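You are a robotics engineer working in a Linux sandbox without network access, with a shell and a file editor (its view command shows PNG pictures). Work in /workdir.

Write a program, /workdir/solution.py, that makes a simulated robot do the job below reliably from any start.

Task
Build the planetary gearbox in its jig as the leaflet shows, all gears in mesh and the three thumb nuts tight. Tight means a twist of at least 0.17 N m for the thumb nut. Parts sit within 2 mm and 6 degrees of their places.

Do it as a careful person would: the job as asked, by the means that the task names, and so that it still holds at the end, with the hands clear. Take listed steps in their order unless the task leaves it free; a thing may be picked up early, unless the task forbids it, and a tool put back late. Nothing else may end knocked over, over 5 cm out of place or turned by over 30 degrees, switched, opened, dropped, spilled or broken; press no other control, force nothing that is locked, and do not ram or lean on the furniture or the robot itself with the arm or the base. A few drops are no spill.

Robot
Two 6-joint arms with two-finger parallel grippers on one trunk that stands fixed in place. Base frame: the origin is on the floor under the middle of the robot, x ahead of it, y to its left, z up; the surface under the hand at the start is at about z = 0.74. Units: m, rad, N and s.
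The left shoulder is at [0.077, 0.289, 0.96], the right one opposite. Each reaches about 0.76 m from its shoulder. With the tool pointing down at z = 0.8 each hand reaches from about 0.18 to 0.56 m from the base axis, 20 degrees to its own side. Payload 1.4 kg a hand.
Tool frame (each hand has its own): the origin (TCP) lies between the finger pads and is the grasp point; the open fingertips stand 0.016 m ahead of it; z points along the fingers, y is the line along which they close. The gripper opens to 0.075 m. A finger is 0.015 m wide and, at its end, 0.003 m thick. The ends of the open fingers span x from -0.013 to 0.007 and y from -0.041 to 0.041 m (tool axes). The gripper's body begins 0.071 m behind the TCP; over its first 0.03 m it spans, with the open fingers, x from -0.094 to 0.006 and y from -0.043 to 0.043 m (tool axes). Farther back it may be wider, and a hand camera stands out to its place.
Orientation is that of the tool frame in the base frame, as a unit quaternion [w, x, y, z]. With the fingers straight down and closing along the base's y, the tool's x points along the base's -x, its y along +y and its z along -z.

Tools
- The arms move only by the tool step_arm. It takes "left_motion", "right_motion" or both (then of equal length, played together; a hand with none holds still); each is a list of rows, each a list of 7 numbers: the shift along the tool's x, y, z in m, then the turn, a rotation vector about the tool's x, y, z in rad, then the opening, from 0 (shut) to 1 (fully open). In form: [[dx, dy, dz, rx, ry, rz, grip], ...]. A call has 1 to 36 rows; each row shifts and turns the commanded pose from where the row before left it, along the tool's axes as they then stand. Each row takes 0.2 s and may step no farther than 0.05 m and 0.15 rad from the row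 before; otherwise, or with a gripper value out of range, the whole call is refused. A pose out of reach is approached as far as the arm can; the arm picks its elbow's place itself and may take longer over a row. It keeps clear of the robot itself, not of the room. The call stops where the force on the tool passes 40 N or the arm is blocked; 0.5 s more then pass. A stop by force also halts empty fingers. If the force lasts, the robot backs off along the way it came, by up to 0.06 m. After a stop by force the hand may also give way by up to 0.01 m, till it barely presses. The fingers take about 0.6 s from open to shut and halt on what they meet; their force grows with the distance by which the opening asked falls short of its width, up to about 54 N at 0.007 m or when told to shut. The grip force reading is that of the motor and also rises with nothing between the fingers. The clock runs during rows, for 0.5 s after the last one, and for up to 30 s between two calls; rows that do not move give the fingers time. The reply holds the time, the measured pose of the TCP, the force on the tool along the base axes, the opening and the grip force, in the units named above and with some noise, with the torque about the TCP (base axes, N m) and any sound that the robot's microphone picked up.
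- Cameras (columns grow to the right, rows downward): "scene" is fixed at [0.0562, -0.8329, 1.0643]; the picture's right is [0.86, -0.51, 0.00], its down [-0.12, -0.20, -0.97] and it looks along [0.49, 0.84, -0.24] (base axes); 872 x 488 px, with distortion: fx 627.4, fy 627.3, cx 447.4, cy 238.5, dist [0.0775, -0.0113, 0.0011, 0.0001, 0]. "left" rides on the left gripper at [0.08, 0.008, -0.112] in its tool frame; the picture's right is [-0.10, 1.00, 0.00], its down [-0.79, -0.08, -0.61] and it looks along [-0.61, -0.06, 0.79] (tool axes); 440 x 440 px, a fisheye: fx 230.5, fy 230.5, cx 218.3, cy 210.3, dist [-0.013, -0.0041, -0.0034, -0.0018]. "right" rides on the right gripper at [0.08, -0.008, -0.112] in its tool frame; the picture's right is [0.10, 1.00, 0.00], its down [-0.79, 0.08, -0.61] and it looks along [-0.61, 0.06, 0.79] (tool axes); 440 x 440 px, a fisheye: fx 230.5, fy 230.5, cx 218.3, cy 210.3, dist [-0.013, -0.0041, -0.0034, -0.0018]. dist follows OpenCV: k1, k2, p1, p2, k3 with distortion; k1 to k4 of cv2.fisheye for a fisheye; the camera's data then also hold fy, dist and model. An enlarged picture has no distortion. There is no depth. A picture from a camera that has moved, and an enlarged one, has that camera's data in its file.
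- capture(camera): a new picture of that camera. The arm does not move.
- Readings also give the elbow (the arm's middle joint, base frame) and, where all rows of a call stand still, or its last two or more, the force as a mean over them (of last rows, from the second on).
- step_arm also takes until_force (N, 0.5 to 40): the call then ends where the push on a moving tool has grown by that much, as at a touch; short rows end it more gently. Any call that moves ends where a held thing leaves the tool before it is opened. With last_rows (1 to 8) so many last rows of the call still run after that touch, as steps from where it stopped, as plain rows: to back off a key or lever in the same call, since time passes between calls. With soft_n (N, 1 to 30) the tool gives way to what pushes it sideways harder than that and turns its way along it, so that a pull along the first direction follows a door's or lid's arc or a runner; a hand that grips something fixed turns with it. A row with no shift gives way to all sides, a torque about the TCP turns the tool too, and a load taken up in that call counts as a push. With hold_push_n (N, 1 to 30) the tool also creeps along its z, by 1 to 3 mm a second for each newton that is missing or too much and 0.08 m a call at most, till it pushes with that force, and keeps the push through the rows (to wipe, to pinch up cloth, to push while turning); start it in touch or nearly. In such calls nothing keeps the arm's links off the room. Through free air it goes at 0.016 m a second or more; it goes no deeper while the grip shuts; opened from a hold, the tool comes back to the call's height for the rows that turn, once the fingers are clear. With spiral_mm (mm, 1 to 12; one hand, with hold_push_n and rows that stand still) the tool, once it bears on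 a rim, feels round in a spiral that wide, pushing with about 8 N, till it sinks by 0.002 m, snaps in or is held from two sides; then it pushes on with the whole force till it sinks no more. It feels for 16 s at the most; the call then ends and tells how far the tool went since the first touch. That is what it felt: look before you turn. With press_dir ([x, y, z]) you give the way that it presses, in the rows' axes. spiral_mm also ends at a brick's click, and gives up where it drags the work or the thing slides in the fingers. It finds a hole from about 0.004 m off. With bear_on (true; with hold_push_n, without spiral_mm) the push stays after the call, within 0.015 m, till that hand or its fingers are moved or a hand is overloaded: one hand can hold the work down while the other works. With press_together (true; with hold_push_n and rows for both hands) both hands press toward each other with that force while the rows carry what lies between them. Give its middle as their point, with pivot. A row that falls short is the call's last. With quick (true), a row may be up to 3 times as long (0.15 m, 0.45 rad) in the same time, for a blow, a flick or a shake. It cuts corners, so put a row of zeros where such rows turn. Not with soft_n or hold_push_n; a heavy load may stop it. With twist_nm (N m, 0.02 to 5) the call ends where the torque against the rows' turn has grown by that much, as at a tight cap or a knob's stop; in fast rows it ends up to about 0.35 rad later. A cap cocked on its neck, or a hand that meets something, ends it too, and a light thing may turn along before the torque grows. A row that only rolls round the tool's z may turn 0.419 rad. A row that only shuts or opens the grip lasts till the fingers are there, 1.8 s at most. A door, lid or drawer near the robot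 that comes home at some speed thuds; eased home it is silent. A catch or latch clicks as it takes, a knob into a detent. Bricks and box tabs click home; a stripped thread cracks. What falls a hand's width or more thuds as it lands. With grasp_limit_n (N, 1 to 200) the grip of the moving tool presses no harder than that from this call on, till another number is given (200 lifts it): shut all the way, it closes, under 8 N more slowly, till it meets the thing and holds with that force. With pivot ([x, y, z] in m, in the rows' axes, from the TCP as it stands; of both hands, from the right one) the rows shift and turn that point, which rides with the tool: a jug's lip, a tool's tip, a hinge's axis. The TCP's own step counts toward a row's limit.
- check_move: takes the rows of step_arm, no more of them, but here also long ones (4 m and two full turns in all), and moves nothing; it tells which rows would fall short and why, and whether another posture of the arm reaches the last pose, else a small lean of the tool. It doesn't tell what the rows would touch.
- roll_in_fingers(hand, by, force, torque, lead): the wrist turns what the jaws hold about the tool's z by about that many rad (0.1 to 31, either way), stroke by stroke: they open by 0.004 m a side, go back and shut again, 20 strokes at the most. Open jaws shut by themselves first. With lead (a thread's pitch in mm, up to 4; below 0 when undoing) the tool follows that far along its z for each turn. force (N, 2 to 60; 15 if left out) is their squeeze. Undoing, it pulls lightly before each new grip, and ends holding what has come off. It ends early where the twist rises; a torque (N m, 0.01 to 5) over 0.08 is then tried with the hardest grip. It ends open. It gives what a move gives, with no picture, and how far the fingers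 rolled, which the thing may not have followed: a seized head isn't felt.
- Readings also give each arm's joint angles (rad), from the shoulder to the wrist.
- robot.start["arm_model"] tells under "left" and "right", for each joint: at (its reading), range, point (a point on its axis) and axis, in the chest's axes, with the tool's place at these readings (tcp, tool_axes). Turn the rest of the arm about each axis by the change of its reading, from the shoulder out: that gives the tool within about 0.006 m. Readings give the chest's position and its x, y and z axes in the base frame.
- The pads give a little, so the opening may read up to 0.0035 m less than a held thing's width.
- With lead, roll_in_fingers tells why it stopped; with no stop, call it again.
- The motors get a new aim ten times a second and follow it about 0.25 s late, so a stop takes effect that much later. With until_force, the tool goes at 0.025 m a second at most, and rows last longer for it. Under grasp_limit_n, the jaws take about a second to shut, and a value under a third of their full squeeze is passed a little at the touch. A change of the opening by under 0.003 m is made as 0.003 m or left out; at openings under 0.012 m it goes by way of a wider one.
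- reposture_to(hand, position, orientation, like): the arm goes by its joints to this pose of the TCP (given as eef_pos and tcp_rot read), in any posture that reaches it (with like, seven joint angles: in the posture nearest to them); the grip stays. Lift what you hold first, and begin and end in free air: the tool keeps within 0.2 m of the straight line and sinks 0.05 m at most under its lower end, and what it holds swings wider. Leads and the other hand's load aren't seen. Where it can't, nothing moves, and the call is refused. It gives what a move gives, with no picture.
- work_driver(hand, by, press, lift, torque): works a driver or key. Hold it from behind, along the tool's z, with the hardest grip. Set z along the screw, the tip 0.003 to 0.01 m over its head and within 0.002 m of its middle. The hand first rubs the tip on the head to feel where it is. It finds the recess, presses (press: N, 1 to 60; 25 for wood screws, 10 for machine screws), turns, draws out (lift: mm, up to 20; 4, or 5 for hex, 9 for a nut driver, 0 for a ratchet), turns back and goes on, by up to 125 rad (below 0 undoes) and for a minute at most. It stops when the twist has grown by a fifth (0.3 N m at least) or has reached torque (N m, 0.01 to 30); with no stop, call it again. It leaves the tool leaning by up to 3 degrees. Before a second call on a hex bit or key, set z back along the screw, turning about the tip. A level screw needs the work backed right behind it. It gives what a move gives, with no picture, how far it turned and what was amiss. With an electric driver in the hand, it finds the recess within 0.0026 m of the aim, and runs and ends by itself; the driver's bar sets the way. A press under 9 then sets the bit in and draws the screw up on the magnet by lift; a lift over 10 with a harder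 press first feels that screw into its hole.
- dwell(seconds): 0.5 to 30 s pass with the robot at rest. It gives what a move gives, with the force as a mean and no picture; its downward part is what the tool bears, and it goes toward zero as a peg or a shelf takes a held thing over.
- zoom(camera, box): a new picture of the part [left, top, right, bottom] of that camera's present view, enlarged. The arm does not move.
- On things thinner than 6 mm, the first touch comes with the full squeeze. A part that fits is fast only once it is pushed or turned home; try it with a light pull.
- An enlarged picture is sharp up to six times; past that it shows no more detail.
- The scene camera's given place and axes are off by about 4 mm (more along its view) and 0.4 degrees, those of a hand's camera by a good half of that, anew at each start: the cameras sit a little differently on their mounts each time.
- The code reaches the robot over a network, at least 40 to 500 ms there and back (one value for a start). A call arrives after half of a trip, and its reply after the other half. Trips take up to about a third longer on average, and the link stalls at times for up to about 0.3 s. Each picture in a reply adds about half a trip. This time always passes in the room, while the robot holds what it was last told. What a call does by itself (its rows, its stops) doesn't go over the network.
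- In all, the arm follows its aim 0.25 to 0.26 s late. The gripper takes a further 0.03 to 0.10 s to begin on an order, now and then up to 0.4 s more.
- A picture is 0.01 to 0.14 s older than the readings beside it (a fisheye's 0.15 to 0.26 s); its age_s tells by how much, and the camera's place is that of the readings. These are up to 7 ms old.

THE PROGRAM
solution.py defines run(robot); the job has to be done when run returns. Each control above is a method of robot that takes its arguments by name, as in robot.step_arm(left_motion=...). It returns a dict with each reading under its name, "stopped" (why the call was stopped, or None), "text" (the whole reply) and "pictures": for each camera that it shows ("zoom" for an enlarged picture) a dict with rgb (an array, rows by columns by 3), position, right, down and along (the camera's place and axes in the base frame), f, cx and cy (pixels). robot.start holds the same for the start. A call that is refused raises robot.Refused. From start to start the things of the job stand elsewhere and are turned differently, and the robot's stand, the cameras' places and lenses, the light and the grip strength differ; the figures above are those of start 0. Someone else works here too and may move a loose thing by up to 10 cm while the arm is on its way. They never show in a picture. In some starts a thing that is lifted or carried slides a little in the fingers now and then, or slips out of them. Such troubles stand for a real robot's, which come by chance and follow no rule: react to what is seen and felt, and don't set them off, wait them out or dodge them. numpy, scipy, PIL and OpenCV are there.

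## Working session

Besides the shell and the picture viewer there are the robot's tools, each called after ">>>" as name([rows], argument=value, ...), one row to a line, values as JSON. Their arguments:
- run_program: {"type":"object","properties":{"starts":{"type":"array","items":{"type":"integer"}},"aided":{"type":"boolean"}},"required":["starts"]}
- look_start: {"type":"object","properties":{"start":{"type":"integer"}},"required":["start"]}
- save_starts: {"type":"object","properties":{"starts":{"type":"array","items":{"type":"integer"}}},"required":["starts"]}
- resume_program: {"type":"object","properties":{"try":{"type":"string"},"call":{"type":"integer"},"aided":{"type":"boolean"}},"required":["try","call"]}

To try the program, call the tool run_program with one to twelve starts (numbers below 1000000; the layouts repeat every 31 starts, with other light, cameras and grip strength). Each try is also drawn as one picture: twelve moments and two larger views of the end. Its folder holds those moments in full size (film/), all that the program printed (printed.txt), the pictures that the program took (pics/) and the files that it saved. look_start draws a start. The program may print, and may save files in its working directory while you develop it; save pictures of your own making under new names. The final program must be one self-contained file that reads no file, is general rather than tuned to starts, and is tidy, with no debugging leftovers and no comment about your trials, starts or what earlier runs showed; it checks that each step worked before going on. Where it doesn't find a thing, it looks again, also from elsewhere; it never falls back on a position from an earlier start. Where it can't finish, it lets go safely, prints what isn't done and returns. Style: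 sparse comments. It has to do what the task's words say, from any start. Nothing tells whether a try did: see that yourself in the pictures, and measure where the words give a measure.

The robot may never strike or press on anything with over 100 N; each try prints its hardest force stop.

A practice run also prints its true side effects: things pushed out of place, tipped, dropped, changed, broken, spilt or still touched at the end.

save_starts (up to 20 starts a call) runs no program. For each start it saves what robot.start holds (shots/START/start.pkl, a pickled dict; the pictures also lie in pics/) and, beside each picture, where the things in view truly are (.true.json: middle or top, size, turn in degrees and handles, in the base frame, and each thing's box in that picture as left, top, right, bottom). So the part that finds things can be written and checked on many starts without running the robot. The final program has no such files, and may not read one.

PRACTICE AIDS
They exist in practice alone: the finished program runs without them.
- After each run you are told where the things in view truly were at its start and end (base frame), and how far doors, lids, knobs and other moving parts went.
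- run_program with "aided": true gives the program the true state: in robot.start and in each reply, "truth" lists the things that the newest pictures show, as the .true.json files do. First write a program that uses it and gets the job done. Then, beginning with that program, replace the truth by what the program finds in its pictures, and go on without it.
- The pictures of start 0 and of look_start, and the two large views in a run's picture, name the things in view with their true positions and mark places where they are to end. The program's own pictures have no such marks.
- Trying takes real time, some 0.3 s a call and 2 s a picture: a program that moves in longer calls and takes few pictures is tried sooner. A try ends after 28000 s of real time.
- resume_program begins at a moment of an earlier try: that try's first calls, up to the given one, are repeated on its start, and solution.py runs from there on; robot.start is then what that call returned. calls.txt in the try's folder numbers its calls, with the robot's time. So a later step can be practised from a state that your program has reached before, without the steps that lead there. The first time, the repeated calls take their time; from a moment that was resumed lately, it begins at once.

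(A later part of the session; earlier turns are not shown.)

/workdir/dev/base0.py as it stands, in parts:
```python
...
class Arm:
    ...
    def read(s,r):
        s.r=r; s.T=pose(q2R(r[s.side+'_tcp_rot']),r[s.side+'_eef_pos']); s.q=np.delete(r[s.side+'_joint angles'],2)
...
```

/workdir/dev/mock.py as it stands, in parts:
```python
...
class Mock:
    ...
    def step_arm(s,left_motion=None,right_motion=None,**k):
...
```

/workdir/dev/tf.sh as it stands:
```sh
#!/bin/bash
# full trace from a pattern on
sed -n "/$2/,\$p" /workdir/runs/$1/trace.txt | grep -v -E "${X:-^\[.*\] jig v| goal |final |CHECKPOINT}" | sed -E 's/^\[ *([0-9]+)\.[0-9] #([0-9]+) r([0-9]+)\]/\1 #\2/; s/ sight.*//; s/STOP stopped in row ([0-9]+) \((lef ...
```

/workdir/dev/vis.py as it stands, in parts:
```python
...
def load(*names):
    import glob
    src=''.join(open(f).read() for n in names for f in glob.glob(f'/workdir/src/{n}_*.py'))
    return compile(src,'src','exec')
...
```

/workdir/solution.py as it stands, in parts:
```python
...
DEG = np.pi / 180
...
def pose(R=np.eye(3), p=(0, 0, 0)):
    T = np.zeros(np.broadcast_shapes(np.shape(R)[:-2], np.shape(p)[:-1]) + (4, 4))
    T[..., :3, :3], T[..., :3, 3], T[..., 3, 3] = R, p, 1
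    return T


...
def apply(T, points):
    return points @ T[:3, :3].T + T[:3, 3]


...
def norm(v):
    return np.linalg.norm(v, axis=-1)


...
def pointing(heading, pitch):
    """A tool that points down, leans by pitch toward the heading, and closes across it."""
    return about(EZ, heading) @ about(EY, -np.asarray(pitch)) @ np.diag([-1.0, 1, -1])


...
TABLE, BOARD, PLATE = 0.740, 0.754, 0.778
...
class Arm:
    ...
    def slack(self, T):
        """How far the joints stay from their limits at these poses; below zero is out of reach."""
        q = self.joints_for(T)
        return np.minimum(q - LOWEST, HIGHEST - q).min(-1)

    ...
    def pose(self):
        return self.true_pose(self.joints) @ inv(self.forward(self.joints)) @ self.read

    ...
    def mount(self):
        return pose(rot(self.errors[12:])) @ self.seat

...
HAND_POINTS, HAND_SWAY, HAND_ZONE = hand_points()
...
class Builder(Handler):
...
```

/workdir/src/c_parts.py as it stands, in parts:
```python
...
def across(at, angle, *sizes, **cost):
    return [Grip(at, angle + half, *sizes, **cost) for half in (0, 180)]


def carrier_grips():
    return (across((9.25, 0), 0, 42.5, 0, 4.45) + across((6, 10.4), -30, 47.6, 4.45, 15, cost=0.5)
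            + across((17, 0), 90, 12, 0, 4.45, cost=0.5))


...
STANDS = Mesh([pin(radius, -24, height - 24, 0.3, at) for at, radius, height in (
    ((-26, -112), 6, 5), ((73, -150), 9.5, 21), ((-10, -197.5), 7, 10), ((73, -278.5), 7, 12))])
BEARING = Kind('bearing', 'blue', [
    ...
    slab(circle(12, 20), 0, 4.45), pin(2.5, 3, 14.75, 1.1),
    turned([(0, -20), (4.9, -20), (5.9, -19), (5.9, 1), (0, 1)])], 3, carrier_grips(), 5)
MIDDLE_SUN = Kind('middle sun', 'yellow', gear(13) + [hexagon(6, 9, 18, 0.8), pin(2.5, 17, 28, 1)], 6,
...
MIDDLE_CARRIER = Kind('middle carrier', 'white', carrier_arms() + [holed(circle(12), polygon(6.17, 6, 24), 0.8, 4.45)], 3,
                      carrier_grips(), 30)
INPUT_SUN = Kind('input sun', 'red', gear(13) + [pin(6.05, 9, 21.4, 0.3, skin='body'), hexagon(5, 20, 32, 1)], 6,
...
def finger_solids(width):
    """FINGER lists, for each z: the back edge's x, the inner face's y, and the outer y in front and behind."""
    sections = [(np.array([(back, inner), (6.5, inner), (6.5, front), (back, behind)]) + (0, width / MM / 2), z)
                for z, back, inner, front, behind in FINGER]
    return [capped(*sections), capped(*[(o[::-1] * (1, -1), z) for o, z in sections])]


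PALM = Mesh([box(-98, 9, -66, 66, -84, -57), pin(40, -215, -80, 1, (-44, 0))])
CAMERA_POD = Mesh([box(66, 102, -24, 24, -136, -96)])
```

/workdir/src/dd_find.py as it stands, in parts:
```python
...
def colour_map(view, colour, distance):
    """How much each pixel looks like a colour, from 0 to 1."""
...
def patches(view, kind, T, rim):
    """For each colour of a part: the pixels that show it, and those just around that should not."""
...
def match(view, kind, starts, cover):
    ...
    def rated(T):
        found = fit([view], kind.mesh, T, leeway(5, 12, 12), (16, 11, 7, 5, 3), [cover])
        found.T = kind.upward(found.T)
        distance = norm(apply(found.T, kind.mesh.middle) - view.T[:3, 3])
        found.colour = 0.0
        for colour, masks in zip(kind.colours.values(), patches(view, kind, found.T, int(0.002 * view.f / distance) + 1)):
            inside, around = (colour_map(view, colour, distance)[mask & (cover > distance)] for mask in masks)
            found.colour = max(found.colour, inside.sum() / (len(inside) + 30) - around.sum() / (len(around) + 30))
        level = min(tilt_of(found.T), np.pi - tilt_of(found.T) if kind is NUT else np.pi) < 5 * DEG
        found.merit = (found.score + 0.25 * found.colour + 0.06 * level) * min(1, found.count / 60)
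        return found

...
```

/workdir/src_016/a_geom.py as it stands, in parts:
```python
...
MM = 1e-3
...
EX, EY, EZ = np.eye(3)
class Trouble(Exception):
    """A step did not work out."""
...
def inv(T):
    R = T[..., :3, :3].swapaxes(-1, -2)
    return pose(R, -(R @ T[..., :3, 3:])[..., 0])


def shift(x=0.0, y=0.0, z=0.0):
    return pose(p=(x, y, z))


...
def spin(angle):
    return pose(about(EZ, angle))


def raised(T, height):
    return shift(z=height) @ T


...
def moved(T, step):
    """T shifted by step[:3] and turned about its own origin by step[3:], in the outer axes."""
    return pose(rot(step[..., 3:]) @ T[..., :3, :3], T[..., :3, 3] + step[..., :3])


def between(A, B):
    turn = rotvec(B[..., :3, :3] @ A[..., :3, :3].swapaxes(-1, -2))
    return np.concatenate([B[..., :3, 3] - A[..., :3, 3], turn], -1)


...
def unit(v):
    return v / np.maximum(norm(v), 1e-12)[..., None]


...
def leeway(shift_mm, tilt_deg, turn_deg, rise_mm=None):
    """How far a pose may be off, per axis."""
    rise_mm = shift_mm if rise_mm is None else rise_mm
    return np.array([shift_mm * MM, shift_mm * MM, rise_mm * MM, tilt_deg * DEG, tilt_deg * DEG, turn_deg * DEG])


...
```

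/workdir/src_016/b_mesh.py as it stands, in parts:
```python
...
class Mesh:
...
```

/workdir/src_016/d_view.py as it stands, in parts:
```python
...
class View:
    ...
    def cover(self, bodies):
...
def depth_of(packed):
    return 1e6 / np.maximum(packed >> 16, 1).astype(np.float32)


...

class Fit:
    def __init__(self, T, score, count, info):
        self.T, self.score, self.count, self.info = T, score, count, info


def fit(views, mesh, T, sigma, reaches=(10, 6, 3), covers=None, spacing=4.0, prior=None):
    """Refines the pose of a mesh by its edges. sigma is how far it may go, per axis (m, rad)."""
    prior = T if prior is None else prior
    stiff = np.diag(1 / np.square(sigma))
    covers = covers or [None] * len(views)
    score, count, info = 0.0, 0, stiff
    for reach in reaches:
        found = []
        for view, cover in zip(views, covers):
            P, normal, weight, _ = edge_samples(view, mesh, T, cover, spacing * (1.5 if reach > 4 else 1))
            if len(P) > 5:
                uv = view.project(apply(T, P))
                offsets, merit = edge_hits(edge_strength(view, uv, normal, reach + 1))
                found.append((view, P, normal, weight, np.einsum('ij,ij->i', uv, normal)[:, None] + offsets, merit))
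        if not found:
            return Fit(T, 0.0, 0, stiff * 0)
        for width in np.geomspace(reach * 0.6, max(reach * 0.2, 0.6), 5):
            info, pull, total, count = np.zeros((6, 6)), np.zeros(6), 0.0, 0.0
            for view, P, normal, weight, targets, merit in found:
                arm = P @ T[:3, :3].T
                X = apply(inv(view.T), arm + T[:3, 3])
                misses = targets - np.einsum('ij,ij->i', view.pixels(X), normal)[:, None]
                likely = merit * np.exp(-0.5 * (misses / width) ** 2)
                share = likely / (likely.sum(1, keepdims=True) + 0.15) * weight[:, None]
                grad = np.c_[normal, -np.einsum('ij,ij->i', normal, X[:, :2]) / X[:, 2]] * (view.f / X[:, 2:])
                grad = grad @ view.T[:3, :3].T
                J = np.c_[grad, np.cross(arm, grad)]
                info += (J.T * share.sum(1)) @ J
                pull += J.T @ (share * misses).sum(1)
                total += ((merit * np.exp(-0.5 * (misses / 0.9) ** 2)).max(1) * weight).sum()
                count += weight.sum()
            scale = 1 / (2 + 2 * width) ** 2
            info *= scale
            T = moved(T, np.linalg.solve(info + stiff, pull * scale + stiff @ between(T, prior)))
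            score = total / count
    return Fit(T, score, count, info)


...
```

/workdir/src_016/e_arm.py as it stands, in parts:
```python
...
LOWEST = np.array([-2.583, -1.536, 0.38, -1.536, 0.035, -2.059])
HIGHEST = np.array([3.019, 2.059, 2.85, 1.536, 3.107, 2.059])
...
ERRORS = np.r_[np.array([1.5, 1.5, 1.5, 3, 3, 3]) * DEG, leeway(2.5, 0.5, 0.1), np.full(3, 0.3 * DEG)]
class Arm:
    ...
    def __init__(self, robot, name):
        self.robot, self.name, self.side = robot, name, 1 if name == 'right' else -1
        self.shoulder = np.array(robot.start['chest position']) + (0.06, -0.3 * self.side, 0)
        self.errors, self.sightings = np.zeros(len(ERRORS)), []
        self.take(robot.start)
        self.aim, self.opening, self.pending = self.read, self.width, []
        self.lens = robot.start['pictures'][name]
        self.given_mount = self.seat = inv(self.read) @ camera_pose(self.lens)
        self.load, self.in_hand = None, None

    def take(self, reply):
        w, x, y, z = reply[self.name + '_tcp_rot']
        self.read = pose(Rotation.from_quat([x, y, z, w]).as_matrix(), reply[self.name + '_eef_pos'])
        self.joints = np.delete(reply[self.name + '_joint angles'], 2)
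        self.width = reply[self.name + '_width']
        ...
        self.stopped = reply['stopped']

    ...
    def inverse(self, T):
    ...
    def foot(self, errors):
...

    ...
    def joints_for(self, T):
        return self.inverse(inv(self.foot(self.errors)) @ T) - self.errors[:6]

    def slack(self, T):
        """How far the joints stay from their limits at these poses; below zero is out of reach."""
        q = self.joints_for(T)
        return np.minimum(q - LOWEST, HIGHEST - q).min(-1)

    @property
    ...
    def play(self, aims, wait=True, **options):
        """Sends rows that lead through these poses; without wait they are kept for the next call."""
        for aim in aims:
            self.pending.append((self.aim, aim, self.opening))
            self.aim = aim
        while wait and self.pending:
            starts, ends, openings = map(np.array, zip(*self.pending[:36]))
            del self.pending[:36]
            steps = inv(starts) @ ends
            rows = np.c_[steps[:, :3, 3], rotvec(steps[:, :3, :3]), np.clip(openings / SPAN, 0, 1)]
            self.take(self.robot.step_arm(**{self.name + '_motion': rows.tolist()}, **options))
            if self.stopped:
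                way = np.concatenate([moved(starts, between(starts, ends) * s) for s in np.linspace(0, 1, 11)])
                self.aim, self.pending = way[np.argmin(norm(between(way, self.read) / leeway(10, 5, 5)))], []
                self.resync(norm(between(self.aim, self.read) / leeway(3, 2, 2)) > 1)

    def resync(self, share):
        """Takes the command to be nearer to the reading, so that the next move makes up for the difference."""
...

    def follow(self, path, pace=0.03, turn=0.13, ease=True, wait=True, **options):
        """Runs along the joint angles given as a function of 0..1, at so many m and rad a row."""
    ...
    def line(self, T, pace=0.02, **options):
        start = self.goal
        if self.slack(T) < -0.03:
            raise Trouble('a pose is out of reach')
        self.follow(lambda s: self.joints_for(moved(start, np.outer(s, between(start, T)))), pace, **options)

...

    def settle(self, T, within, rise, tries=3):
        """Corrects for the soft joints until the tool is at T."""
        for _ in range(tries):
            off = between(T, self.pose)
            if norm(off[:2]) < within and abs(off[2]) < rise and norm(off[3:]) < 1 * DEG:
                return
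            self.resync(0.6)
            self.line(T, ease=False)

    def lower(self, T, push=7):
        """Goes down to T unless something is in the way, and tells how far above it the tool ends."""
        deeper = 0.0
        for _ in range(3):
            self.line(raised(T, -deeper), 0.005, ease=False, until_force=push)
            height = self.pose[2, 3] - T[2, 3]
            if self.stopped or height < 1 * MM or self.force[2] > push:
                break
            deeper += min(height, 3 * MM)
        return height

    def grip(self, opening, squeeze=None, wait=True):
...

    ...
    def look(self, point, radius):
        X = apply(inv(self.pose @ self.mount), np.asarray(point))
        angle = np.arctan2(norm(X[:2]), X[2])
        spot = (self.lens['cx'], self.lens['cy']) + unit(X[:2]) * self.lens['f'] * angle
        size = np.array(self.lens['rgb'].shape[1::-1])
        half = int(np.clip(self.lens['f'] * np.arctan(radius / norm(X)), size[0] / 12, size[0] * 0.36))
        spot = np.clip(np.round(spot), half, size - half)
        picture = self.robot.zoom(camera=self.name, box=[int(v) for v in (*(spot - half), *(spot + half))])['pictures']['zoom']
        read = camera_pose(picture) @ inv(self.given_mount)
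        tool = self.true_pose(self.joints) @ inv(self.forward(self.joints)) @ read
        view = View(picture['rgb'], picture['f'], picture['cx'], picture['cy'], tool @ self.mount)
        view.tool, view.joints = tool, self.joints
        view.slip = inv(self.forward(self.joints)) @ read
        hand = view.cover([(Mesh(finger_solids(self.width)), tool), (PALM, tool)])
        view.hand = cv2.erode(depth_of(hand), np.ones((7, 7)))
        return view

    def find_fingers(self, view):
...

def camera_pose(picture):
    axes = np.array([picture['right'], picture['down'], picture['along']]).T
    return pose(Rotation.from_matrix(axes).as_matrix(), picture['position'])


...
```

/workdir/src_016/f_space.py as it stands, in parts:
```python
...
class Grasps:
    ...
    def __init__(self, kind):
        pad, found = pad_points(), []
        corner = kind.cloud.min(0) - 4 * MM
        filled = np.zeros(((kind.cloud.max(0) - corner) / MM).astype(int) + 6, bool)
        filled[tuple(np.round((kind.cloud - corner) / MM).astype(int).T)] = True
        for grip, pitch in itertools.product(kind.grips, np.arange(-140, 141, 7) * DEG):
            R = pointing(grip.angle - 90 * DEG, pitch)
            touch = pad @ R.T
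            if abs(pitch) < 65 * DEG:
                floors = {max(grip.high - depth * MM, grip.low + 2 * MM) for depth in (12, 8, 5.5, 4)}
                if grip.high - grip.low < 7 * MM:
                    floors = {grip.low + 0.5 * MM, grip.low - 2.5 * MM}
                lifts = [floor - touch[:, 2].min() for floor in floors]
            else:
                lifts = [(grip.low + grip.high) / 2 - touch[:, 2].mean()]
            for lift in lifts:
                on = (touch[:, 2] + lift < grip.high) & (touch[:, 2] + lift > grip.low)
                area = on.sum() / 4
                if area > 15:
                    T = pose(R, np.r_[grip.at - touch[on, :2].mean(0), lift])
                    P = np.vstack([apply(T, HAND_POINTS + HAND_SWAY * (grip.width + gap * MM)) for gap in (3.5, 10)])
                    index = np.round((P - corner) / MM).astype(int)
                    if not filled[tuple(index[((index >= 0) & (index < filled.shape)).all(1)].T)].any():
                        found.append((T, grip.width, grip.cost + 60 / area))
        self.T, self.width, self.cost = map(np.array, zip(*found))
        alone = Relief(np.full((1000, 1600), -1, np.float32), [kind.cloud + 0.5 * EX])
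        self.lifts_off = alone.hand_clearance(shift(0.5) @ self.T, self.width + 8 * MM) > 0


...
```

```bash
cd /workdir && X='^\[.*\] jig v|CHECKPOINT' dev/tf.sh 016_start19 "STEP 14" 110 | cut -c1-170
```

```text
187 #132 === STEP 14 thumb nut
187 #132 PICK thumb nut right lean 12 in part 14 tilt 9 w 24.20 slack 0.95
192 #134 identify v64 thumb nut OK edge 0.54 col 0.36 n 413 tilt 0 [-102.6 -344.2 -14.9] low 754.4
196 #136  lower [1.5 -0.2 17.4 -0.1 -0.5 0.0] -> [2.1 0.2 1.0 -0.0 -0.4 0.1] F [-0.9 1.0 1.1]
198 #138  picked width 23.5 [0.8 1.0 -1.3 -0.1 -0.0 0.2] [0.2 0.0 -0.7]
198 #138  goal [-26.0 -45.0 50.7 51.4] drop 0.00 lean 14 slack 0.66
203 #141 held v65 thumb nut edge 0.49 width 23.5 change [-1.9 -0.0 1.6 0.6 -1.3 -0.6]
203 #142  goal [-26.0 -45.0 50.7 51.4] drop 0.00 lean 13 slack 0.62
209 #146  lower [0.1 0.1 5.9 0.0 0.1 -0.1] -> [-0.3 -0.1 0.0 -0.2 0.1 0.0] F [-5.6 -0.9 0.6]
209 #146  release tilt 0 lean 12
211 #149 identify v68 thumb nut OK edge 0.53 col 0.81 n 427 tilt 1 [-26.9 -45.6 59.7] low 830.2
211 #149 PLACED thumb nut [-0.8 -0.6 1.5 -0.2 -0.8 0.9]
211 #149 SCREW right pitch 7 range 101.76 -58.24 [503.2 -123.2 828.8]
214 #152 NUT v70 0.50 z 52.08 [-0.8 -0.3] tilt 0.1 yaw 1.2
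227 #157 stroke [1.3 -0.2 -2.2 -0.1 -0.1 -0.1] [3.2 0.8 3.6] twist 0.047
231 #160 NUT v72 0.48 z 51.75 [-0.9 -0.7] tilt 0.8 yaw -3.4
241 #166 NUT v74 0.44 z 51.50 [-1.3 -0.4] tilt 0.9 yaw 7.4
251 #172 NUT v76 0.47 z 51.78 [-1.0 -0.5] tilt 0.1 yaw -6.9
263 #175 stroke [1.8 -0.4 -1.7 -0.4 -0.5 0.1] heading -58.24 [3.0 -0.6 4.0] twist 0.016
277 #178 stroke [2.4 -0.8 0.1 -0.5 -0.5 0.5] heading -58.24 [3.6 -0.8 4.7] twist 0.067
291 #181 stroke [1.7 -0.3 -2.5 -0.1 -0.4 0.1] heading -58.24 [6.0 1.4 2.0] twist 0.055
305 #184 stroke [1.8 -0.5 -1.9 -0.0 -0.1 0.4] heading -58.24 [0.8 -1.1 1.5] twist 0.028
319 #187 stroke [1.2 -0.3 -1.9 0.5 -0.2 0.4] heading -58.24 [-3.3 -1.3 1.6] twist 0.073
333 #190 stroke [1.7 -1.3 -1.7 0.6 -0.4 0.2] heading -58.24 [4.3 1.1 4.1] twist 0.011
347 #193 stroke [1.5 -1.0 -2.4 0.6 -0.4 0.4] heading -58.24 [4.7 0.4 5.5] twist 0.038
361 #196 stroke [1.1 0.3 -1.4 0.8 -0.1 0.4] heading -58.24 [2.6 -0.6 3.1] twist 0.025
375 #199 stroke [1.0 -0.7 -2.7 1.0 0.0 0.2] heading -58.24 [-1.2 -0.7 1.3] twist 0.061
389 #202 stroke [1.4 -0.9 -3.3 1.0 -0.1 0.3] heading -58.24 [-3.9 -0.4 0.4] twist 0.051
403 #205 stroke [1.6 -0.9 -4.3 1.4 0.1 0.3] heading -58.24 [3.7 1.9 2.3] twist 0.070
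417 #208 stroke [1.5 -0.9 -3.4 1.8 0.1 0.2] heading -58.24 [3.0 2.6 1.6] twist 0.020
423 #211 NUT v78 0.12 z 46.80 [-2.1 4.1] tilt 0.2 yaw 4.8
427 #215 final 1 [-0.5 0.1 -1.1 0.1 0.0 0.9] [-3.5 -1.1 0.3] Mz 0.030 twist 0.025 w 23.5
428 #216 final 2 [-0.6 0.8 -0.4 0.2 0.1 1.1] [-2.5 -1.7 0.2] Mz 0.060 twist 0.059 w 23.5
429 #217 final 3 [-0.1 -0.1 -0.8 0.0 -0.1 0.8] [0.9 -0.4 -0.2] Mz 0.060 twist 0.062 w 23.5
430 #218 final 4 [0.2 -0.6 -1.1 -0.1 0.1 0.9] [-4.2 -1.7 -0.3] Mz 0.050 twist 0.040 w 23.5
430 #219 final 5 [0.1 -0.3 -1.0 -0.1 0.1 1.1] [-4.2 -1.6 0.5] Mz 0.040 twist 0.032 w 23.5
431 #220 final 6 [0.2 -0.5 -1.0 -0.2 0.1 1.1] [-4.2 -1.1 -0.1] Mz 0.040 twist 0.031 w 23.5
432 #221 final 7 [0.2 -0.2 -0.9 -0.3 0.1 1.2] [-2.3 -1.3 0.8] Mz 0.030 twist 0.026 w 23.5
433 #222 final 8 [0.4 -0.9 -0.9 0.0 -0.1 0.9] [3.7 0.5 1.2] Mz 0.050 twist 0.059 w 23.5
434 #223 final 9 [0.4 -0.8 -0.9 -0.0 -0.2 1.1] [4.5 1.9 2.9] Mz 0.030 twist 0.041 w 23.5
434 #224 final 10 [0.4 -0.4 -0.7 -0.4 -0.1 0.9] [3.1 0.7 2.7] Mz 0.060 twist 0.066 w 23.5
435 #225 final 11 [0.2 -0.2 -0.6 -0.1 -0.1 1.1] [4.2 1.0 0.8] Mz 0.040 twist 0.047 w 23.5
436 #226 final 12 [-0.1 -0.1 -1.0 -0.1 -0.1 0.9] [-2.5 -1.2 0.9] Mz 0.030 twist 0.027 w 23.5
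437 #227 final 13 [0.5 -0.6 -1.0 -0.3 0.3 1.0] [-5.0 -1.4 -0.3] Mz 0.070 twist 0.060 w 23.5
438 #228 final 14 [0.7 -0.7 -0.7 -0.1 0.2 1.0] [3.2 2.3 0.9] Mz 0.040 twist 0.047 w 23.5
438 #229 final 15 [0.5 -0.4 -1.1 -0.2 0.1 0.8] [-5.4 -1.9 -0.2] Mz 0.020 twist 0.010 w 23.5
439 #230 final 16 [0.6 -0.6 -0.9 -0.1 0.0 0.9] [4.2 1.0 3.2] Mz 0.040 twist 0.048 w 23.5
440 #231 final 17 [0.4 -0.5 -1.1 -0.2 -0.1 1.1] [-3.0 -1.2 0.0] Mz 0.050 twist 0.045 w 23.5
441 #232 final 18 [0.5 -0.6 -1.1 -0.1 0.0 0.8] [-5.0 -2.4 0.2] Mz 0.060 twist 0.051 w 23.5
442 #233 final 19 [0.7 -0.6 -0.7 0.1 -0.2 1.0] [5.7 2.0 3.1] Mz 0.100 twist 0.110 w 23.5
443 #234 final 20 [0.9 -1.2 -0.9 -0.2 0.1 1.2] [-4.6 -2.6 -0.1] Mz 0.050 twist 0.039 w 23.5
443 #235 final 21 [0.9 -1.2 -0.7 -0.0 0.0 1.0] [3.9 1.4 1.0] Mz 0.070 twist 0.079 w 23.5
444 #236 final 22 [0.5 -0.5 -0.9 -0.0 -0.2 1.3] [4.5 1.4 2.6] Mz 0.050 twist 0.057 w 23.5
445 #237 final 23 [0.7 -0.6 -0.9 -0.1 -0.2 1.1] [4.9 2.1 1.6] Mz 0.080 twist 0.088 w 23.5
446 #238 final 24 [0.5 -0.5 -1.2 -0.3 0.1 1.2] [-6.1 -2.3 0.4] Mz 0.070 twist 0.062 w 23.5
448 #241 NUT v80 0.50 z 45.84 [-0.4 -0.8] tilt 1.2 yaw -6.3
448 #241 === STEP 15 thumb nut
448 #241 PICK thumb nut right lean 20 in part 21 tilt 1 w 24.20 slack 0.92
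452 #243 identify v81 thumb nut OK edge 0.54 col 0.49 n 409 tilt 0 [-110.2 -75.8 -16.4] low 754.5
456 #245  lower [0.6 1.1 17.0 0.0 -0.1 0.4] -> [-1.3 -0.9 0.9 0.0 0.2 0.4] F [-2.2 -0.3 2.2]
457 #246  picked width 23.8 [-1.0 -1.3 0.2 0.2 -0.1 0.3] [0.7 0.8 0.6]
457 #246  goal [-26.0 45.0 50.7 0.0] drop 0.00 lean 21 slack 0.72
462 #248 held v82 thumb nut edge 0.50 width 23.8 change [-0.3 -1.8 0.3 0.4 0.7 -0.1]
462 #249  goal [-26.0 45.0 50.7 0.0] drop 0.00 lean 22 slack 0.77
467 #254  lower [-0.0 -0.5 5.4 -0.1 0.2 0.2] -> [-0.3 -0.8 1.2 -0.1 0.0 0.2] F [-0.2 -0.5 2.4]
467 #254  release tilt 0 lean 22
469 #257 identify v85 thumb nut OK edge 0.55 col 0.93 n 427 tilt 1 [-26.7 44.6 59.4] low 829.7
469 #257 PLACED thumb nut [-0.8 -0.5 1.2 -1.0 0.6 1.0]
469 #257 SCREW right pitch 21 range 103.30 -40.70 [502.4 -31.1 828.6]
472 #260 NUT v87 0.59 z 51.95 [-1.0 -1.0] tilt 0.9 yaw 1.4
485 #265 stroke [2.4 -0.4 -2.2 -0.4 -0.8 0.8] [3.9 2.5 3.6] twist 0.063
488 #268 NUT v89 0.57 z 51.16 [-1.2 -0.9] tilt 0.8 yaw 11.0
499 #274 NUT v91 0.58 z 51.12 [-1.4 -0.4] tilt 0.9 yaw -5.5
508 #279 NUT v93 0.58 z 51.11 [-1.1 -0.9] tilt 0.7 yaw -11.9
520 #282 stroke [1.4 0.2 1.3 0.0 -0.2 0.3] heading -40.70 [-2.8 -3.0 -0.4] twist 0.100
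533 #285 stroke [1.2 0.5 1.2 -0.0 -0.5 0.6] heading -40.70 [-5.5 -3.8 0.8] twist 0.060
545 #288 stroke [1.6 -0.8 1.4 0.3 -0.6 0.6] heading -40.70 [-4.4 -3.9 2.2] twist 0.060
559 #291 stroke [0.9 0.2 -0.7 0.5 -0.0 0.4] heading -40.70 [-4.6 -4.3 -0.2] twist 0.048
572 #294 stroke [0.5 0.0 -1.4 0.4 -0.5 0.5] heading -40.70 [-1.5 -2.9 0.2] twist 0.059
585 #297 stroke [1.1 -0.4 0.7 0.5 -0.4 0.3] heading -40.70 [-4.6 -3.1 0.9] twist 0.092
598 #300 stroke [1.4 -0.1 0.3 0.2 -0.5 0.6] heading -40.70 [4.9 2.8 3.6] twist 0.017
611 #303 stroke [-0.3 0.3 -1.6 0.4 -0.3 0.6] heading -40.70 [-4.0 -5.0 -0.2] twist 0.084
623 #306 stroke [0.8 -0.6 -1.0 0.6 -0.5 0.8] heading -40.70 [-4.7 -4.0 -0.6] twist 0.074
636 #309 stroke [-0.5 0.9 0.8 0.6 -0.2 0.5] heading -40.70 [0.7 0.0 1.2] twist 0.058
649 #312 stroke [0.5 -0.1 -0.6 0.4 -0.6 0.8] heading -40.70 [3.8 3.2 2.7] twist 0.006
662 #315 stroke [0.7 -0.8 0.2 0.5 -0.7 0.7] heading -40.70 [-4.7 -4.4 -1.1] twist 0.064
667 #318 NUT v95 0.16 z 51.21 [1.2 0.0] tilt 3.6 yaw 3.8
672 #321 final 1 [2.2 0.6 -0.1 0.3 -0.5 0.9] [-4.3 -1.4 1.0] Mz 0.010 twist -0.005 w 23.5
673 #322 final 2 [1.5 0.8 -0.5 0.5 -0.7 0.9] [5.2 2.6 1.7] Mz 0.050 twist 0.068 w 23.5
674 #323 final 3 [1.3 1.0 -0.2 0.5 -0.5 0.7] [6.1 2.7 1.1] Mz 0.030 twist 0.048 w 23.5
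674 #324 final 4 [1.4 0.8 -0.8 0.4 -0.2 1.3] [3.6 1.9 1.3] Mz 0.030 twist 0.042 w 23.5
675 #325 final 5 [0.8 0.9 -0.3 0.6 -0.3 0.9] [6.5 2.1 2.8] Mz 0.030 twist 0.048 w 23.5
676 #326 final 6 [0.9 1.7 -0.9 0.4 0.1 0.9] [-2.7 -1.9 -0.4] Mz 0.030 twist 0.024 w 23.5
677 #327 final 7 [0.7 1.4 -0.4 0.4 0.0 0.9] [-4.4 -3.0 -0.1] Mz 0.020 twist 0.010 w 23.5
678 #328 final 8 [0.8 1.2 -0.6 0.4 0.1 1.2] [1.2 1.0 0.2] Mz 0.060 twist 0.063 w 23.5
679 #329 final 9 [0.7 1.1 -0.2 0.3 0.1 0.9] [2.6 2.5 1.0] Mz 0.040 twist 0.046 w 23.5
680 #330 final 10 [0.7 0.8 -0.3 0.5 0.0 0.7] [4.5 1.2 0.2] Mz 0.050 twist 0.061 w 23.5
680 #331 final 11 [0.5 1.1 -0.5 0.5 0.0 1.2] [3.8 1.3 1.6] Mz 0.060 twist 0.068 w 23.5
681 #332 final 12 [0.3 1.0 -0.9 0.6 0.0 1.0] [-0.3 -1.1 1.0] Mz 0.060 twist 0.060 w 23.5
682 #333 final 13 [0.1 1.5 -0.6 0.4 0.1 1.1] [3.5 1.2 1.0] Mz -0.010 twist -0.005 w 23.5
683 #334 final 14 [-0.2 1.7 -0.8 0.4 0.0 0.8] [3.6 0.6 3.5] Mz 0.040 twist 0.044 w 23.5
684 #335 final 15 [0.0 1.1 -0.6 0.6 -0.1 0.8] [4.0 1.9 1.7] Mz 0.050 twist 0.055 w 23.5
684 #336 final 16 [-0.5 1.9 -0.7 0.2 -0.1 0.9] [2.5 1.9 1.5] Mz 0.040 twist 0.039 w 23.1
685 #337 final 17 [-0.7 1.8 -0.8 0.4 -0.1 0.8] [-1.2 -0.6 0.6] Mz 0.060 twist 0.060 w 23.1
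686 #338 final 18 [-0.2 1.4 -0.7 0.5 -0.2 0.9] [3.9 2.1 1.8] Mz 0.010 twist 0.011 w 23.1
687 #339 final 19 [-0.2 1.8 -1.0 0.5 0.1 1.0] [-3.7 -2.5 1.0] Mz 0.100 twist 0.102 w 23.1
688 #340 final 20 [-0.2 1.7 -0.7 0.4 0.1 0.9] [1.6 1.0 1.1] Mz 0.070 twist 0.069 w 23.1
688 #341 final 21 [-0.0 1.2 -0.7 0.3 0.1 0.8] [0.9 1.4 0.3] Mz 0.050 twist 0.048 w 23.1
689 #342 final 22 [-0.4 1.4 -0.4 0.3 0.0 0.9] [3.8 2.1 1.5] Mz 0.070 twist 0.068 w 23.1
690 #343 final 23 [-0.6 2.1 -0.7 0.3 0.2 0.8] [-0.3 0.1 0.2] Mz 0.070 twist 0.070 w 23.1
```

```bash
cd /workdir && cat dev/lint.py; ls dev; ls runs/016_start2/*.pkl | head -30; cat > dev/t40.py <<'EOF'
import sys,pickle
exec(open('/workdir/solution.py').read())
S=pickle.load(open('/workdir/runs/016_start2/state_s.pkl','rb'))
class R: start=S['start']
b=Builder(R)
# watch pose candidates
def watch(arm,jig,d,e,az,a,roll=0):
    pitch=(90-e-a)*DEG; heading=az*DEG*arm.side
    Rr=pointing(heading,pitch)
    sight=Rr@np.array([-np.sin(a*DEG),0,np.cos(a*DEG)])
    return pose(Rr,jig+(0,0,0.03)-sight*d-Rr@arm.mount[:3,3])
for a in (12,35):
  for d in (0.40,0.46):
    for e in (25,32,40):
      for az in (45,60,75):
        sl=[];gap=[];low=[]
        for arm in b.arms:
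            for x in (0.44,0.52,0.59):
                for y in (-0.13,-0.05,0.03):
                    j=np.array([x,y,PLATE]); T=watch(arm,j,d,e,az,a); sl.append(arm.slack(T))
                    P=apply(T,HAND_POINTS); gap.append(norm((P-j)[:,:2]).min()); low.append(P[:,2].min())
        print(a,d,e,az,'slack min %.2f med %.2f'%(min(sl),np.median(sl)),'gap %.3f low %.3f'%(min(gap),min(low)))
EOF
OMP_NUM_THREADS=1 python dev/t40.py
```

```text
import symtable, builtins, sys, re
src=open('/workdir/solution.py').read()
top=symtable.symtable(src,'s','exec')
known={s.get_name() for s in top.get_symbols() if s.is_assigned() or s.is_imported() or s.is_namespace()}|set(dir(builtins))
def walk(t):
    for s in t.get_symbols():
        if s.is_referenced() and s.is_global() and s.get_name() not in known: print('UNDEFINED',s.get_name(),'in',t.get_name())
    for c in t.get_children(): walk(c)
walk(top)
for a in sorted(set(re.findall(r'\b(?:self|arm)\.([a-z_]+)\b',src))):
    if not re.search(r'def %s\b|\.%s\b[^\n(]*= |^\s+%s = '%(a,a,a),src,re.M): print('ATTR?',a)
exec(compile(src,'solution.py','exec'),{})
a.png
a2.png
a3.png
b.png
base0.py
build.sh
cal0.pkl
calib.py
data.py
exp1.py
exp2.py
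exp3.py
exp4.py
exp5.py
exp6.py
exp7.py
exp8.py
hook.py
jigposes.pkl
lint.py
mock.py
models.py
mont.py
multi.py
o1.txt
o2.txt
poses_2.pkl
poses_3.pkl
show.py
t1.py
t10.py
t11.py
t12.py
t13.py
t14.py
t15.py
t16.py
t17.py
t18.py
t19.py
t2.py
t20.py
t21.py
t22.py
t23.py
t24.py
t25.py
t26.py
t27.py
t28.py
t29.py
t3.py
t30.py
t31.py
t32.py
t33.py
t34.py
t35.py
t36.py
t37.py
t38.py
t39.py
t4.py
t40.py
t41.py
t5.py
t6.py
t7.py
t8.py
t9.py
tf.sh
tr.sh
truth.py
vis.py
runs/016_start2/log.pkl
runs/016_start2/state_0.pkl
runs/016_start2/state_1.pkl
runs/016_start2/state_10.pkl
runs/016_start2/state_11.pkl
runs/016_start2/state_12.pkl
runs/016_start2/state_13.pkl
runs/016_start2/state_17.pkl
runs/016_start2/state_2.pkl
runs/016_start2/state_3.pkl
runs/016_start2/state_4.pkl
runs/016_start2/state_5.pkl
runs/016_start2/state_6.pkl
runs/016_start2/state_7.pkl
runs/016_start2/state_8.pkl
runs/016_start2/state_9.pkl
runs/016_start2/state_s.pkl
12 0.4 25 45 slack min 0.30 med 0.51 gap 0.212 low 0.949
12 0.4 25 60 slack min 0.39 med 0.72 gap 0.212 low 0.949
12 0.4 25 75 slack min -0.09 med 0.54 gap 0.212 low 0.949
12 0.4 32 45 slack min 0.53 med 0.79 gap 0.184 low 0.984
12 0.4 32 60 slack min 0.39 med 0.73 gap 0.184 low 0.984
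12 0.4 32 75 slack min -0.16 med 0.42 gap 0.184 low 0.984
12 0.4 40 45 slack min 0.54 med 0.72 gap 0.139 low 1.010
12 0.4 40 60 slack min 0.29 med 0.54 gap 0.139 low 1.010
12 0.4 40 75 slack min -0.30 med 0.24 gap 0.139 low 1.010
12 0.46 25 45 slack min 0.15 med 0.50 gap 0.266 low 0.974
12 0.46 25 60 slack min 0.01 med 0.59 gap 0.266 low 0.974
12 0.46 25 75 slack min -0.52 med 0.26 gap 0.266 low 0.974
12 0.46 32 45 slack min 0.25 med 0.77 gap 0.234 low 1.016
12 0.46 32 60 slack min 0.05 med 0.59 gap 0.234 low 1.016
12 0.46 32 75 slack min -0.47 med 0.16 gap 0.234 low 1.016
12 0.46 40 45 slack min 0.26 med 0.56 gap 0.185 low 1.049
12 0.46 40 60 slack min 0.05 med 0.36 gap 0.185 low 1.049
12 0.46 40 75 slack min -0.43 med -0.02 gap 0.185 low 1.049
35 0.4 25 45 slack min 0.39 med 0.71 gap 0.187 low 0.904
35 0.4 25 60 slack min 0.57 med 0.74 gap 0.187 low 0.904
35 0.4 25 75 slack min 0.17 med 0.52 gap 0.187 low 0.904
35 0.4 32 45 slack min 0.57 med 0.67 gap 0.159 low 0.932
35 0.4 32 60 slack min 0.40 med 0.58 gap 0.159 low 0.932
35 0.4 32 75 slack min 0.04 med 0.38 gap 0.159 low 0.932
35 0.4 40 45 slack min 0.05 med 0.41 gap 0.124 low 0.962
35 0.4 40 60 slack min -0.14 med 0.34 gap 0.124 low 0.962
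35 0.4 40 75 slack min -0.27 med 0.18 gap 0.124 low 0.962
35 0.46 25 45 slack min 0.41 med 0.62 gap 0.241 low 0.929
35 0.46 25 60 slack min 0.35 med 0.59 gap 0.241 low 0.929
35 0.46 25 75 slack min -0.05 med 0.36 gap 0.241 low 0.929
35 0.46 32 45 slack min 0.32 med 0.56 gap 0.210 low 0.964
35 0.46 32 60 slack min 0.25 med 0.43 gap 0.210 low 0.964
35 0.46 32 75 slack min -0.23 med 0.21 gap 0.210 low 0.964
35 0.46 40 45 slack min 0.10 med 0.26 gap 0.170 low 1.000
35 0.46 40 60 slack min -0.13 med 0.19 gap 0.170 low 1.000
35 0.46 40 75 slack min -0.36 med 0.02 gap 0.170 low 1.000
```

```bash
cd /workdir && python - <<'EOF'
import re
def sub(path, old, new, count=1):
    s=open(path).read()
    assert s.count(old)>=1, (path, old)
    open(path,'w').write(s.replace(old,new) if count==0 else s.replace(old,new,count))

# ---- parts
sub('src/c_parts.py','''def carrier_grips():
    return (across((9.25, 0), 0, 42.5, 0, 4.45) + across((6, 10.4), -30, 47.6, 4.45, 15, cost=0.5)
            + across((17, 0), 90, 12, 0, 4.45, cost=0.5))
''','''def carrier_grips(by_one_arm):
    return (across((9.25, 0), 0, 42.5, 0, 4.45) + across((6, 10.4), -30, 47.6, 4.45, 15, cost=0.5)
            + across((17, 0), 90, 12, 0, 4.45, cost=by_one_arm))
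''')
sub('src/c_parts.py',"3, carrier_grips(), 5)","3, carrier_grips(3), 5)")
sub('src/c_parts.py',"carrier_grips(), 30)","carrier_grips(0.5), 30)")
sub('src/c_parts.py',"((-26, -112), 6, 5), ((73, -150), 9.5, 21), ((-10, -197.5), 7, 10), ((73, -278.5), 7, 12))])",
 "((-26, -112), 6, 5), ((73, -150), 9.5, 21), ((-15, -198), 10, 10), ((-15, -198), 4.5, 18),\n    ((60.5, -283), 11.5, 11.3), ((60.5, -283), 4.5, 19.3))])")

# ---- view
s=open('src/d_view.py').read()
s=s.replace('''class Fit:
    def __init__(self, T, score, count, info):
        self.T, self.score, self.count, self.info = T, score, count, info


def fit(views, mesh, T, sigma, reaches=(10, 6, 3), covers=None, spacing=4.0, prior=None):
    """Refines the pose of a mesh by its edges. sigma is how far it may go, per axis (m, rad)."""
    prior = T if prior is None else prior
    stiff = np.diag(1 / np.square(sigma))
    covers = covers or [None] * len(views)
    score, count, info = 0.0, 0, stiff
''','''class Fit:
    """A pose, the share of the edges that the pictures bear out, and the number of points tried."""

    def __init__(self, T, score=0.0, count=0):
        self.T, self.score, self.count = T, score, count


def fit(views, mesh, T, sigma, reaches, covers):
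    """Refines the pose of a mesh by its edges. sigma is how far it may go, per axis (m, rad)."""
    prior, stiff = T, np.diag(1 / np.square(sigma))
''')
s=s.replace("spacing * (1.5 if reach > 4 else 1))","6.0 if reach > 4 else 4.0)")
s=s.replace("return Fit(T, 0.0, 0, stiff * 0)","return Fit(T)")
s=s.replace('''            info *= scale
            T = moved(T, np.linalg.solve(info + stiff, pull * scale + stiff @ between(T, prior)))
            score = total / count
    return Fit(T, score, count, info)
''','''            T = moved(T, np.linalg.solve(info * scale + stiff, pull * scale + stiff @ between(T, prior)))
    return Fit(T, total / count, count)


def ranged(view, side, mesh, T, cover):
    """Moves a pose along one view's line of sight to where a view from the side shows the mesh."""
    sight, other = (unit(apply(T, mesh.middle) - v.T[:3, 3]) for v in (view, side))
    fits = [fit([side], mesh, shift(*sight * d * MM) @ T, leeway(2, 0.3, 0.3), (5, 3), [cover]) for d in (-4, -2, 0, 2, 4)]
    best = max(fits, key=lambda f: f.score - 8 * norm((f.T - T)[:3, 3]))
    seen, along = (v - other * (v @ other) for v in (apply(best.T, mesh.middle) - apply(T, mesh.middle), sight))
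    distance = seen @ along / (along @ along)
    sound = best.score > 0.3 and best.count > 20 and norm(along) > 0.45 and norm(seen - distance * along) < 1.5 * MM
    return shift(*sight * distance) @ T if sound else T
''')
open('src/d_view.py','w').write(s.rstrip('\n')+'\n')

sub('src/dd_find.py','''        found.colour = 0.0
        for colour, masks in zip(kind.colours.values(), patches(view, kind, found.T, int(0.002 * view.f / distance) + 1)):
            inside, around = (colour_map(view, colour, distance)[mask & (cover > distance)] for mask in masks)
            found.colour = max(found.colour, inside.sum() / (len(inside) + 30) - around.sum() / (len(around) + 30))
''','''        found.contrasts = []
        for colour, masks in zip(kind.colours.values(), patches(view, kind, found.T, int(0.002 * view.f / distance) + 1)):
            inside, around = (colour_map(view, colour, distance)[mask & (cover > distance)] for mask in masks)
            found.contrasts.append(inside.sum() / (len(inside) + 30) - around.sum() / (len(around) + 30))
        found.colour = max(0.0, *found.contrasts)
''')

# ---- arm
sub('src/e_arm.py','''        self.errors, self.sightings = np.zeros(len(ERRORS)), []
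''','''        self.home = pose(pointing(0, 0), (0.27, -0.44 * self.side, 1.0))
        self.errors, self.sightings = np.zeros(len(ERRORS)), []
''')
sub('src/e_arm.py','''        return self.inverse(inv(self.foot(self.errors)) @ T) - self.errors[:6]

    def slack(self, T):
        """How far the joints stay from their limits at these poses; below zero is out of reach."""
        q = self.joints_for(T)
        return np.minimum(q - LOWEST, HIGHEST - q).min(-1)
''','''        return np.clip(self.inverse(inv(self.foot(self.errors)) @ T) - self.errors[:6], LOWEST, HIGHEST)

    def slack(self, T):
        """How far the joints stay from their limits at these poses; zero is out of reach."""
        q = self.joints_for(T)
        return np.minimum(q - LOWEST, HIGHEST - q).min(-1)
''')
sub('src/e_arm.py','''            self.take(self.robot.step_arm(**{self.name + '_motion': rows.tolist()}, **options))
''','''            try:
                self.take(self.robot.step_arm(**{self.name + '_motion': rows.tolist()}, **options))
            except self.robot.Refused as refusal:
                self.aim, self.pending = starts[0], []
                raise Trouble('a move was refused: %s' % refusal)
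''')
sub('src/e_arm.py','''        start = self.goal
        if self.slack(T) < -0.03:
            raise Trouble('a pose is out of reach')
''','''        start = self.goal
''')
sub('src/e_arm.py','''    def settle(self, T, within, rise, tries=3):
''','''    def orbit(self, centre, angle, press=0.0, **options):
        """Turns the tool about the upright through a point, pressing down by that much."""
        start = shift(*-centre) @ self.goal
        start = shift(*pressing(start) * press) @ start
        self.follow(lambda s: self.joints_for(shift(*centre) @ spin(angle * s) @ start), **options)

    def settle(self, T, within, rise, tries=3):
''')
sub('src/e_arm.py','''    def lower(self, T, push=7):
''','''    def approach(self, T):
        """Comes down by stages to just over T, so that the joints' friction acts as it will on the way on."""
        for height in (5 * MM, 2.5 * MM):
            self.line(raised(T, height), 0.004, ease=False)
            self.resync(0.6)
        self.line(raised(T, 1.5 * MM), ease=False)
        self.settle(raised(T, 1.5 * MM), 0.5 * MM, 1.2 * MM)

    def lower(self, T, push=7):
''')
sub('src/e_arm.py','''        hand = view.cover([(Mesh(finger_solids(self.width)), tool), (PALM, tool)])
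        view.hand = cv2.erode(depth_of(hand), np.ones((7, 7)))
        return view
''','''        view.hand = self.outline(view, tool)
        return view

    def outline(self, view, T):
        """The depth of this hand in a view, drawn a little large."""
        hand = view.cover([(mesh, T) for mesh in (Mesh(finger_solids(self.width)), PALM, CAMERA_POD)])
        return cv2.erode(depth_of(hand), np.ones((7, 7)))
''')
sub('src/e_arm.py','''def camera_pose(picture):
''','''def pressing(T):
    """The way to aim for a push straight down: a leaning tool gives way outward."""
    return -EZ - 0.9 * T[:3, 2] * (1, 1, 0)


def camera_pose(picture):
''')
sub('src/f_space.py',"floors = {grip.low + 0.5 * MM, grip.low - 2.5 * MM}","floors = {grip.low + 1.2 * MM, grip.low, grip.low - 2.5 * MM}")
EOF
grep -n "slack" src/*.py | grep -v "def slack" | cut -c1-170
```

```text
src/d_view.py:115:    slack = 0.3 * MM + 2.5 * z / view.f
src/d_view.py:116:    ok = depth.max(1) > z - slack
src/d_view.py:117:    ok &= (np.abs(depth - z[:, None]) < 3 * slack[:, None]).any(1) | (depth.min(1) > z)
src/d_view.py:118:    ok &= depth.min(1) > z - 4 * slack
src/d_view.py:122:    ok &= outline | (bend < 0.9) | (np.ptp(depth, axis=1) > 2 * slack) | (mesh.skins[face[:, 0]] != mesh.skins[face[:, 1]])
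src/d_view.py:125:        ok &= cover[at[:, 1], at[:, 0]] > z - slack
src/f_space.py:100:    slack = np.minimum(arm.slack(Ts), arm.slack(raised(Ts, 0.06)))
src/f_space.py:102:    return np.where(slack > 0.08, 0.25 / np.maximum(slack, 0.08) + (lean / (40 * DEG)) ** 2, np.inf)
src/g_bench.py:79:        Ts = Ts[arm.slack(Ts) > 0.1]
src/g_bench.py:83:        return Ts, sight, 0.1 / arm.slack(Ts) + 3 * (1 - sight[:, 2])
src/g_bench.py:144:        Ts = Ts[(Ts[:, 2, 2] < -0.75) & (arm.slack(Ts) > 0.2)]
src/i_handle.py:73:        if (not alike(kind, part.T, expected, 0.012, 12 * DEG) or arm.slack(T) < 0.02
src/k_nuts.py:25:            ok = np.minimum(arm.slack(Ts), arm.slack(raised(Ts, 0.04)) + 0.08) > 0.12
```

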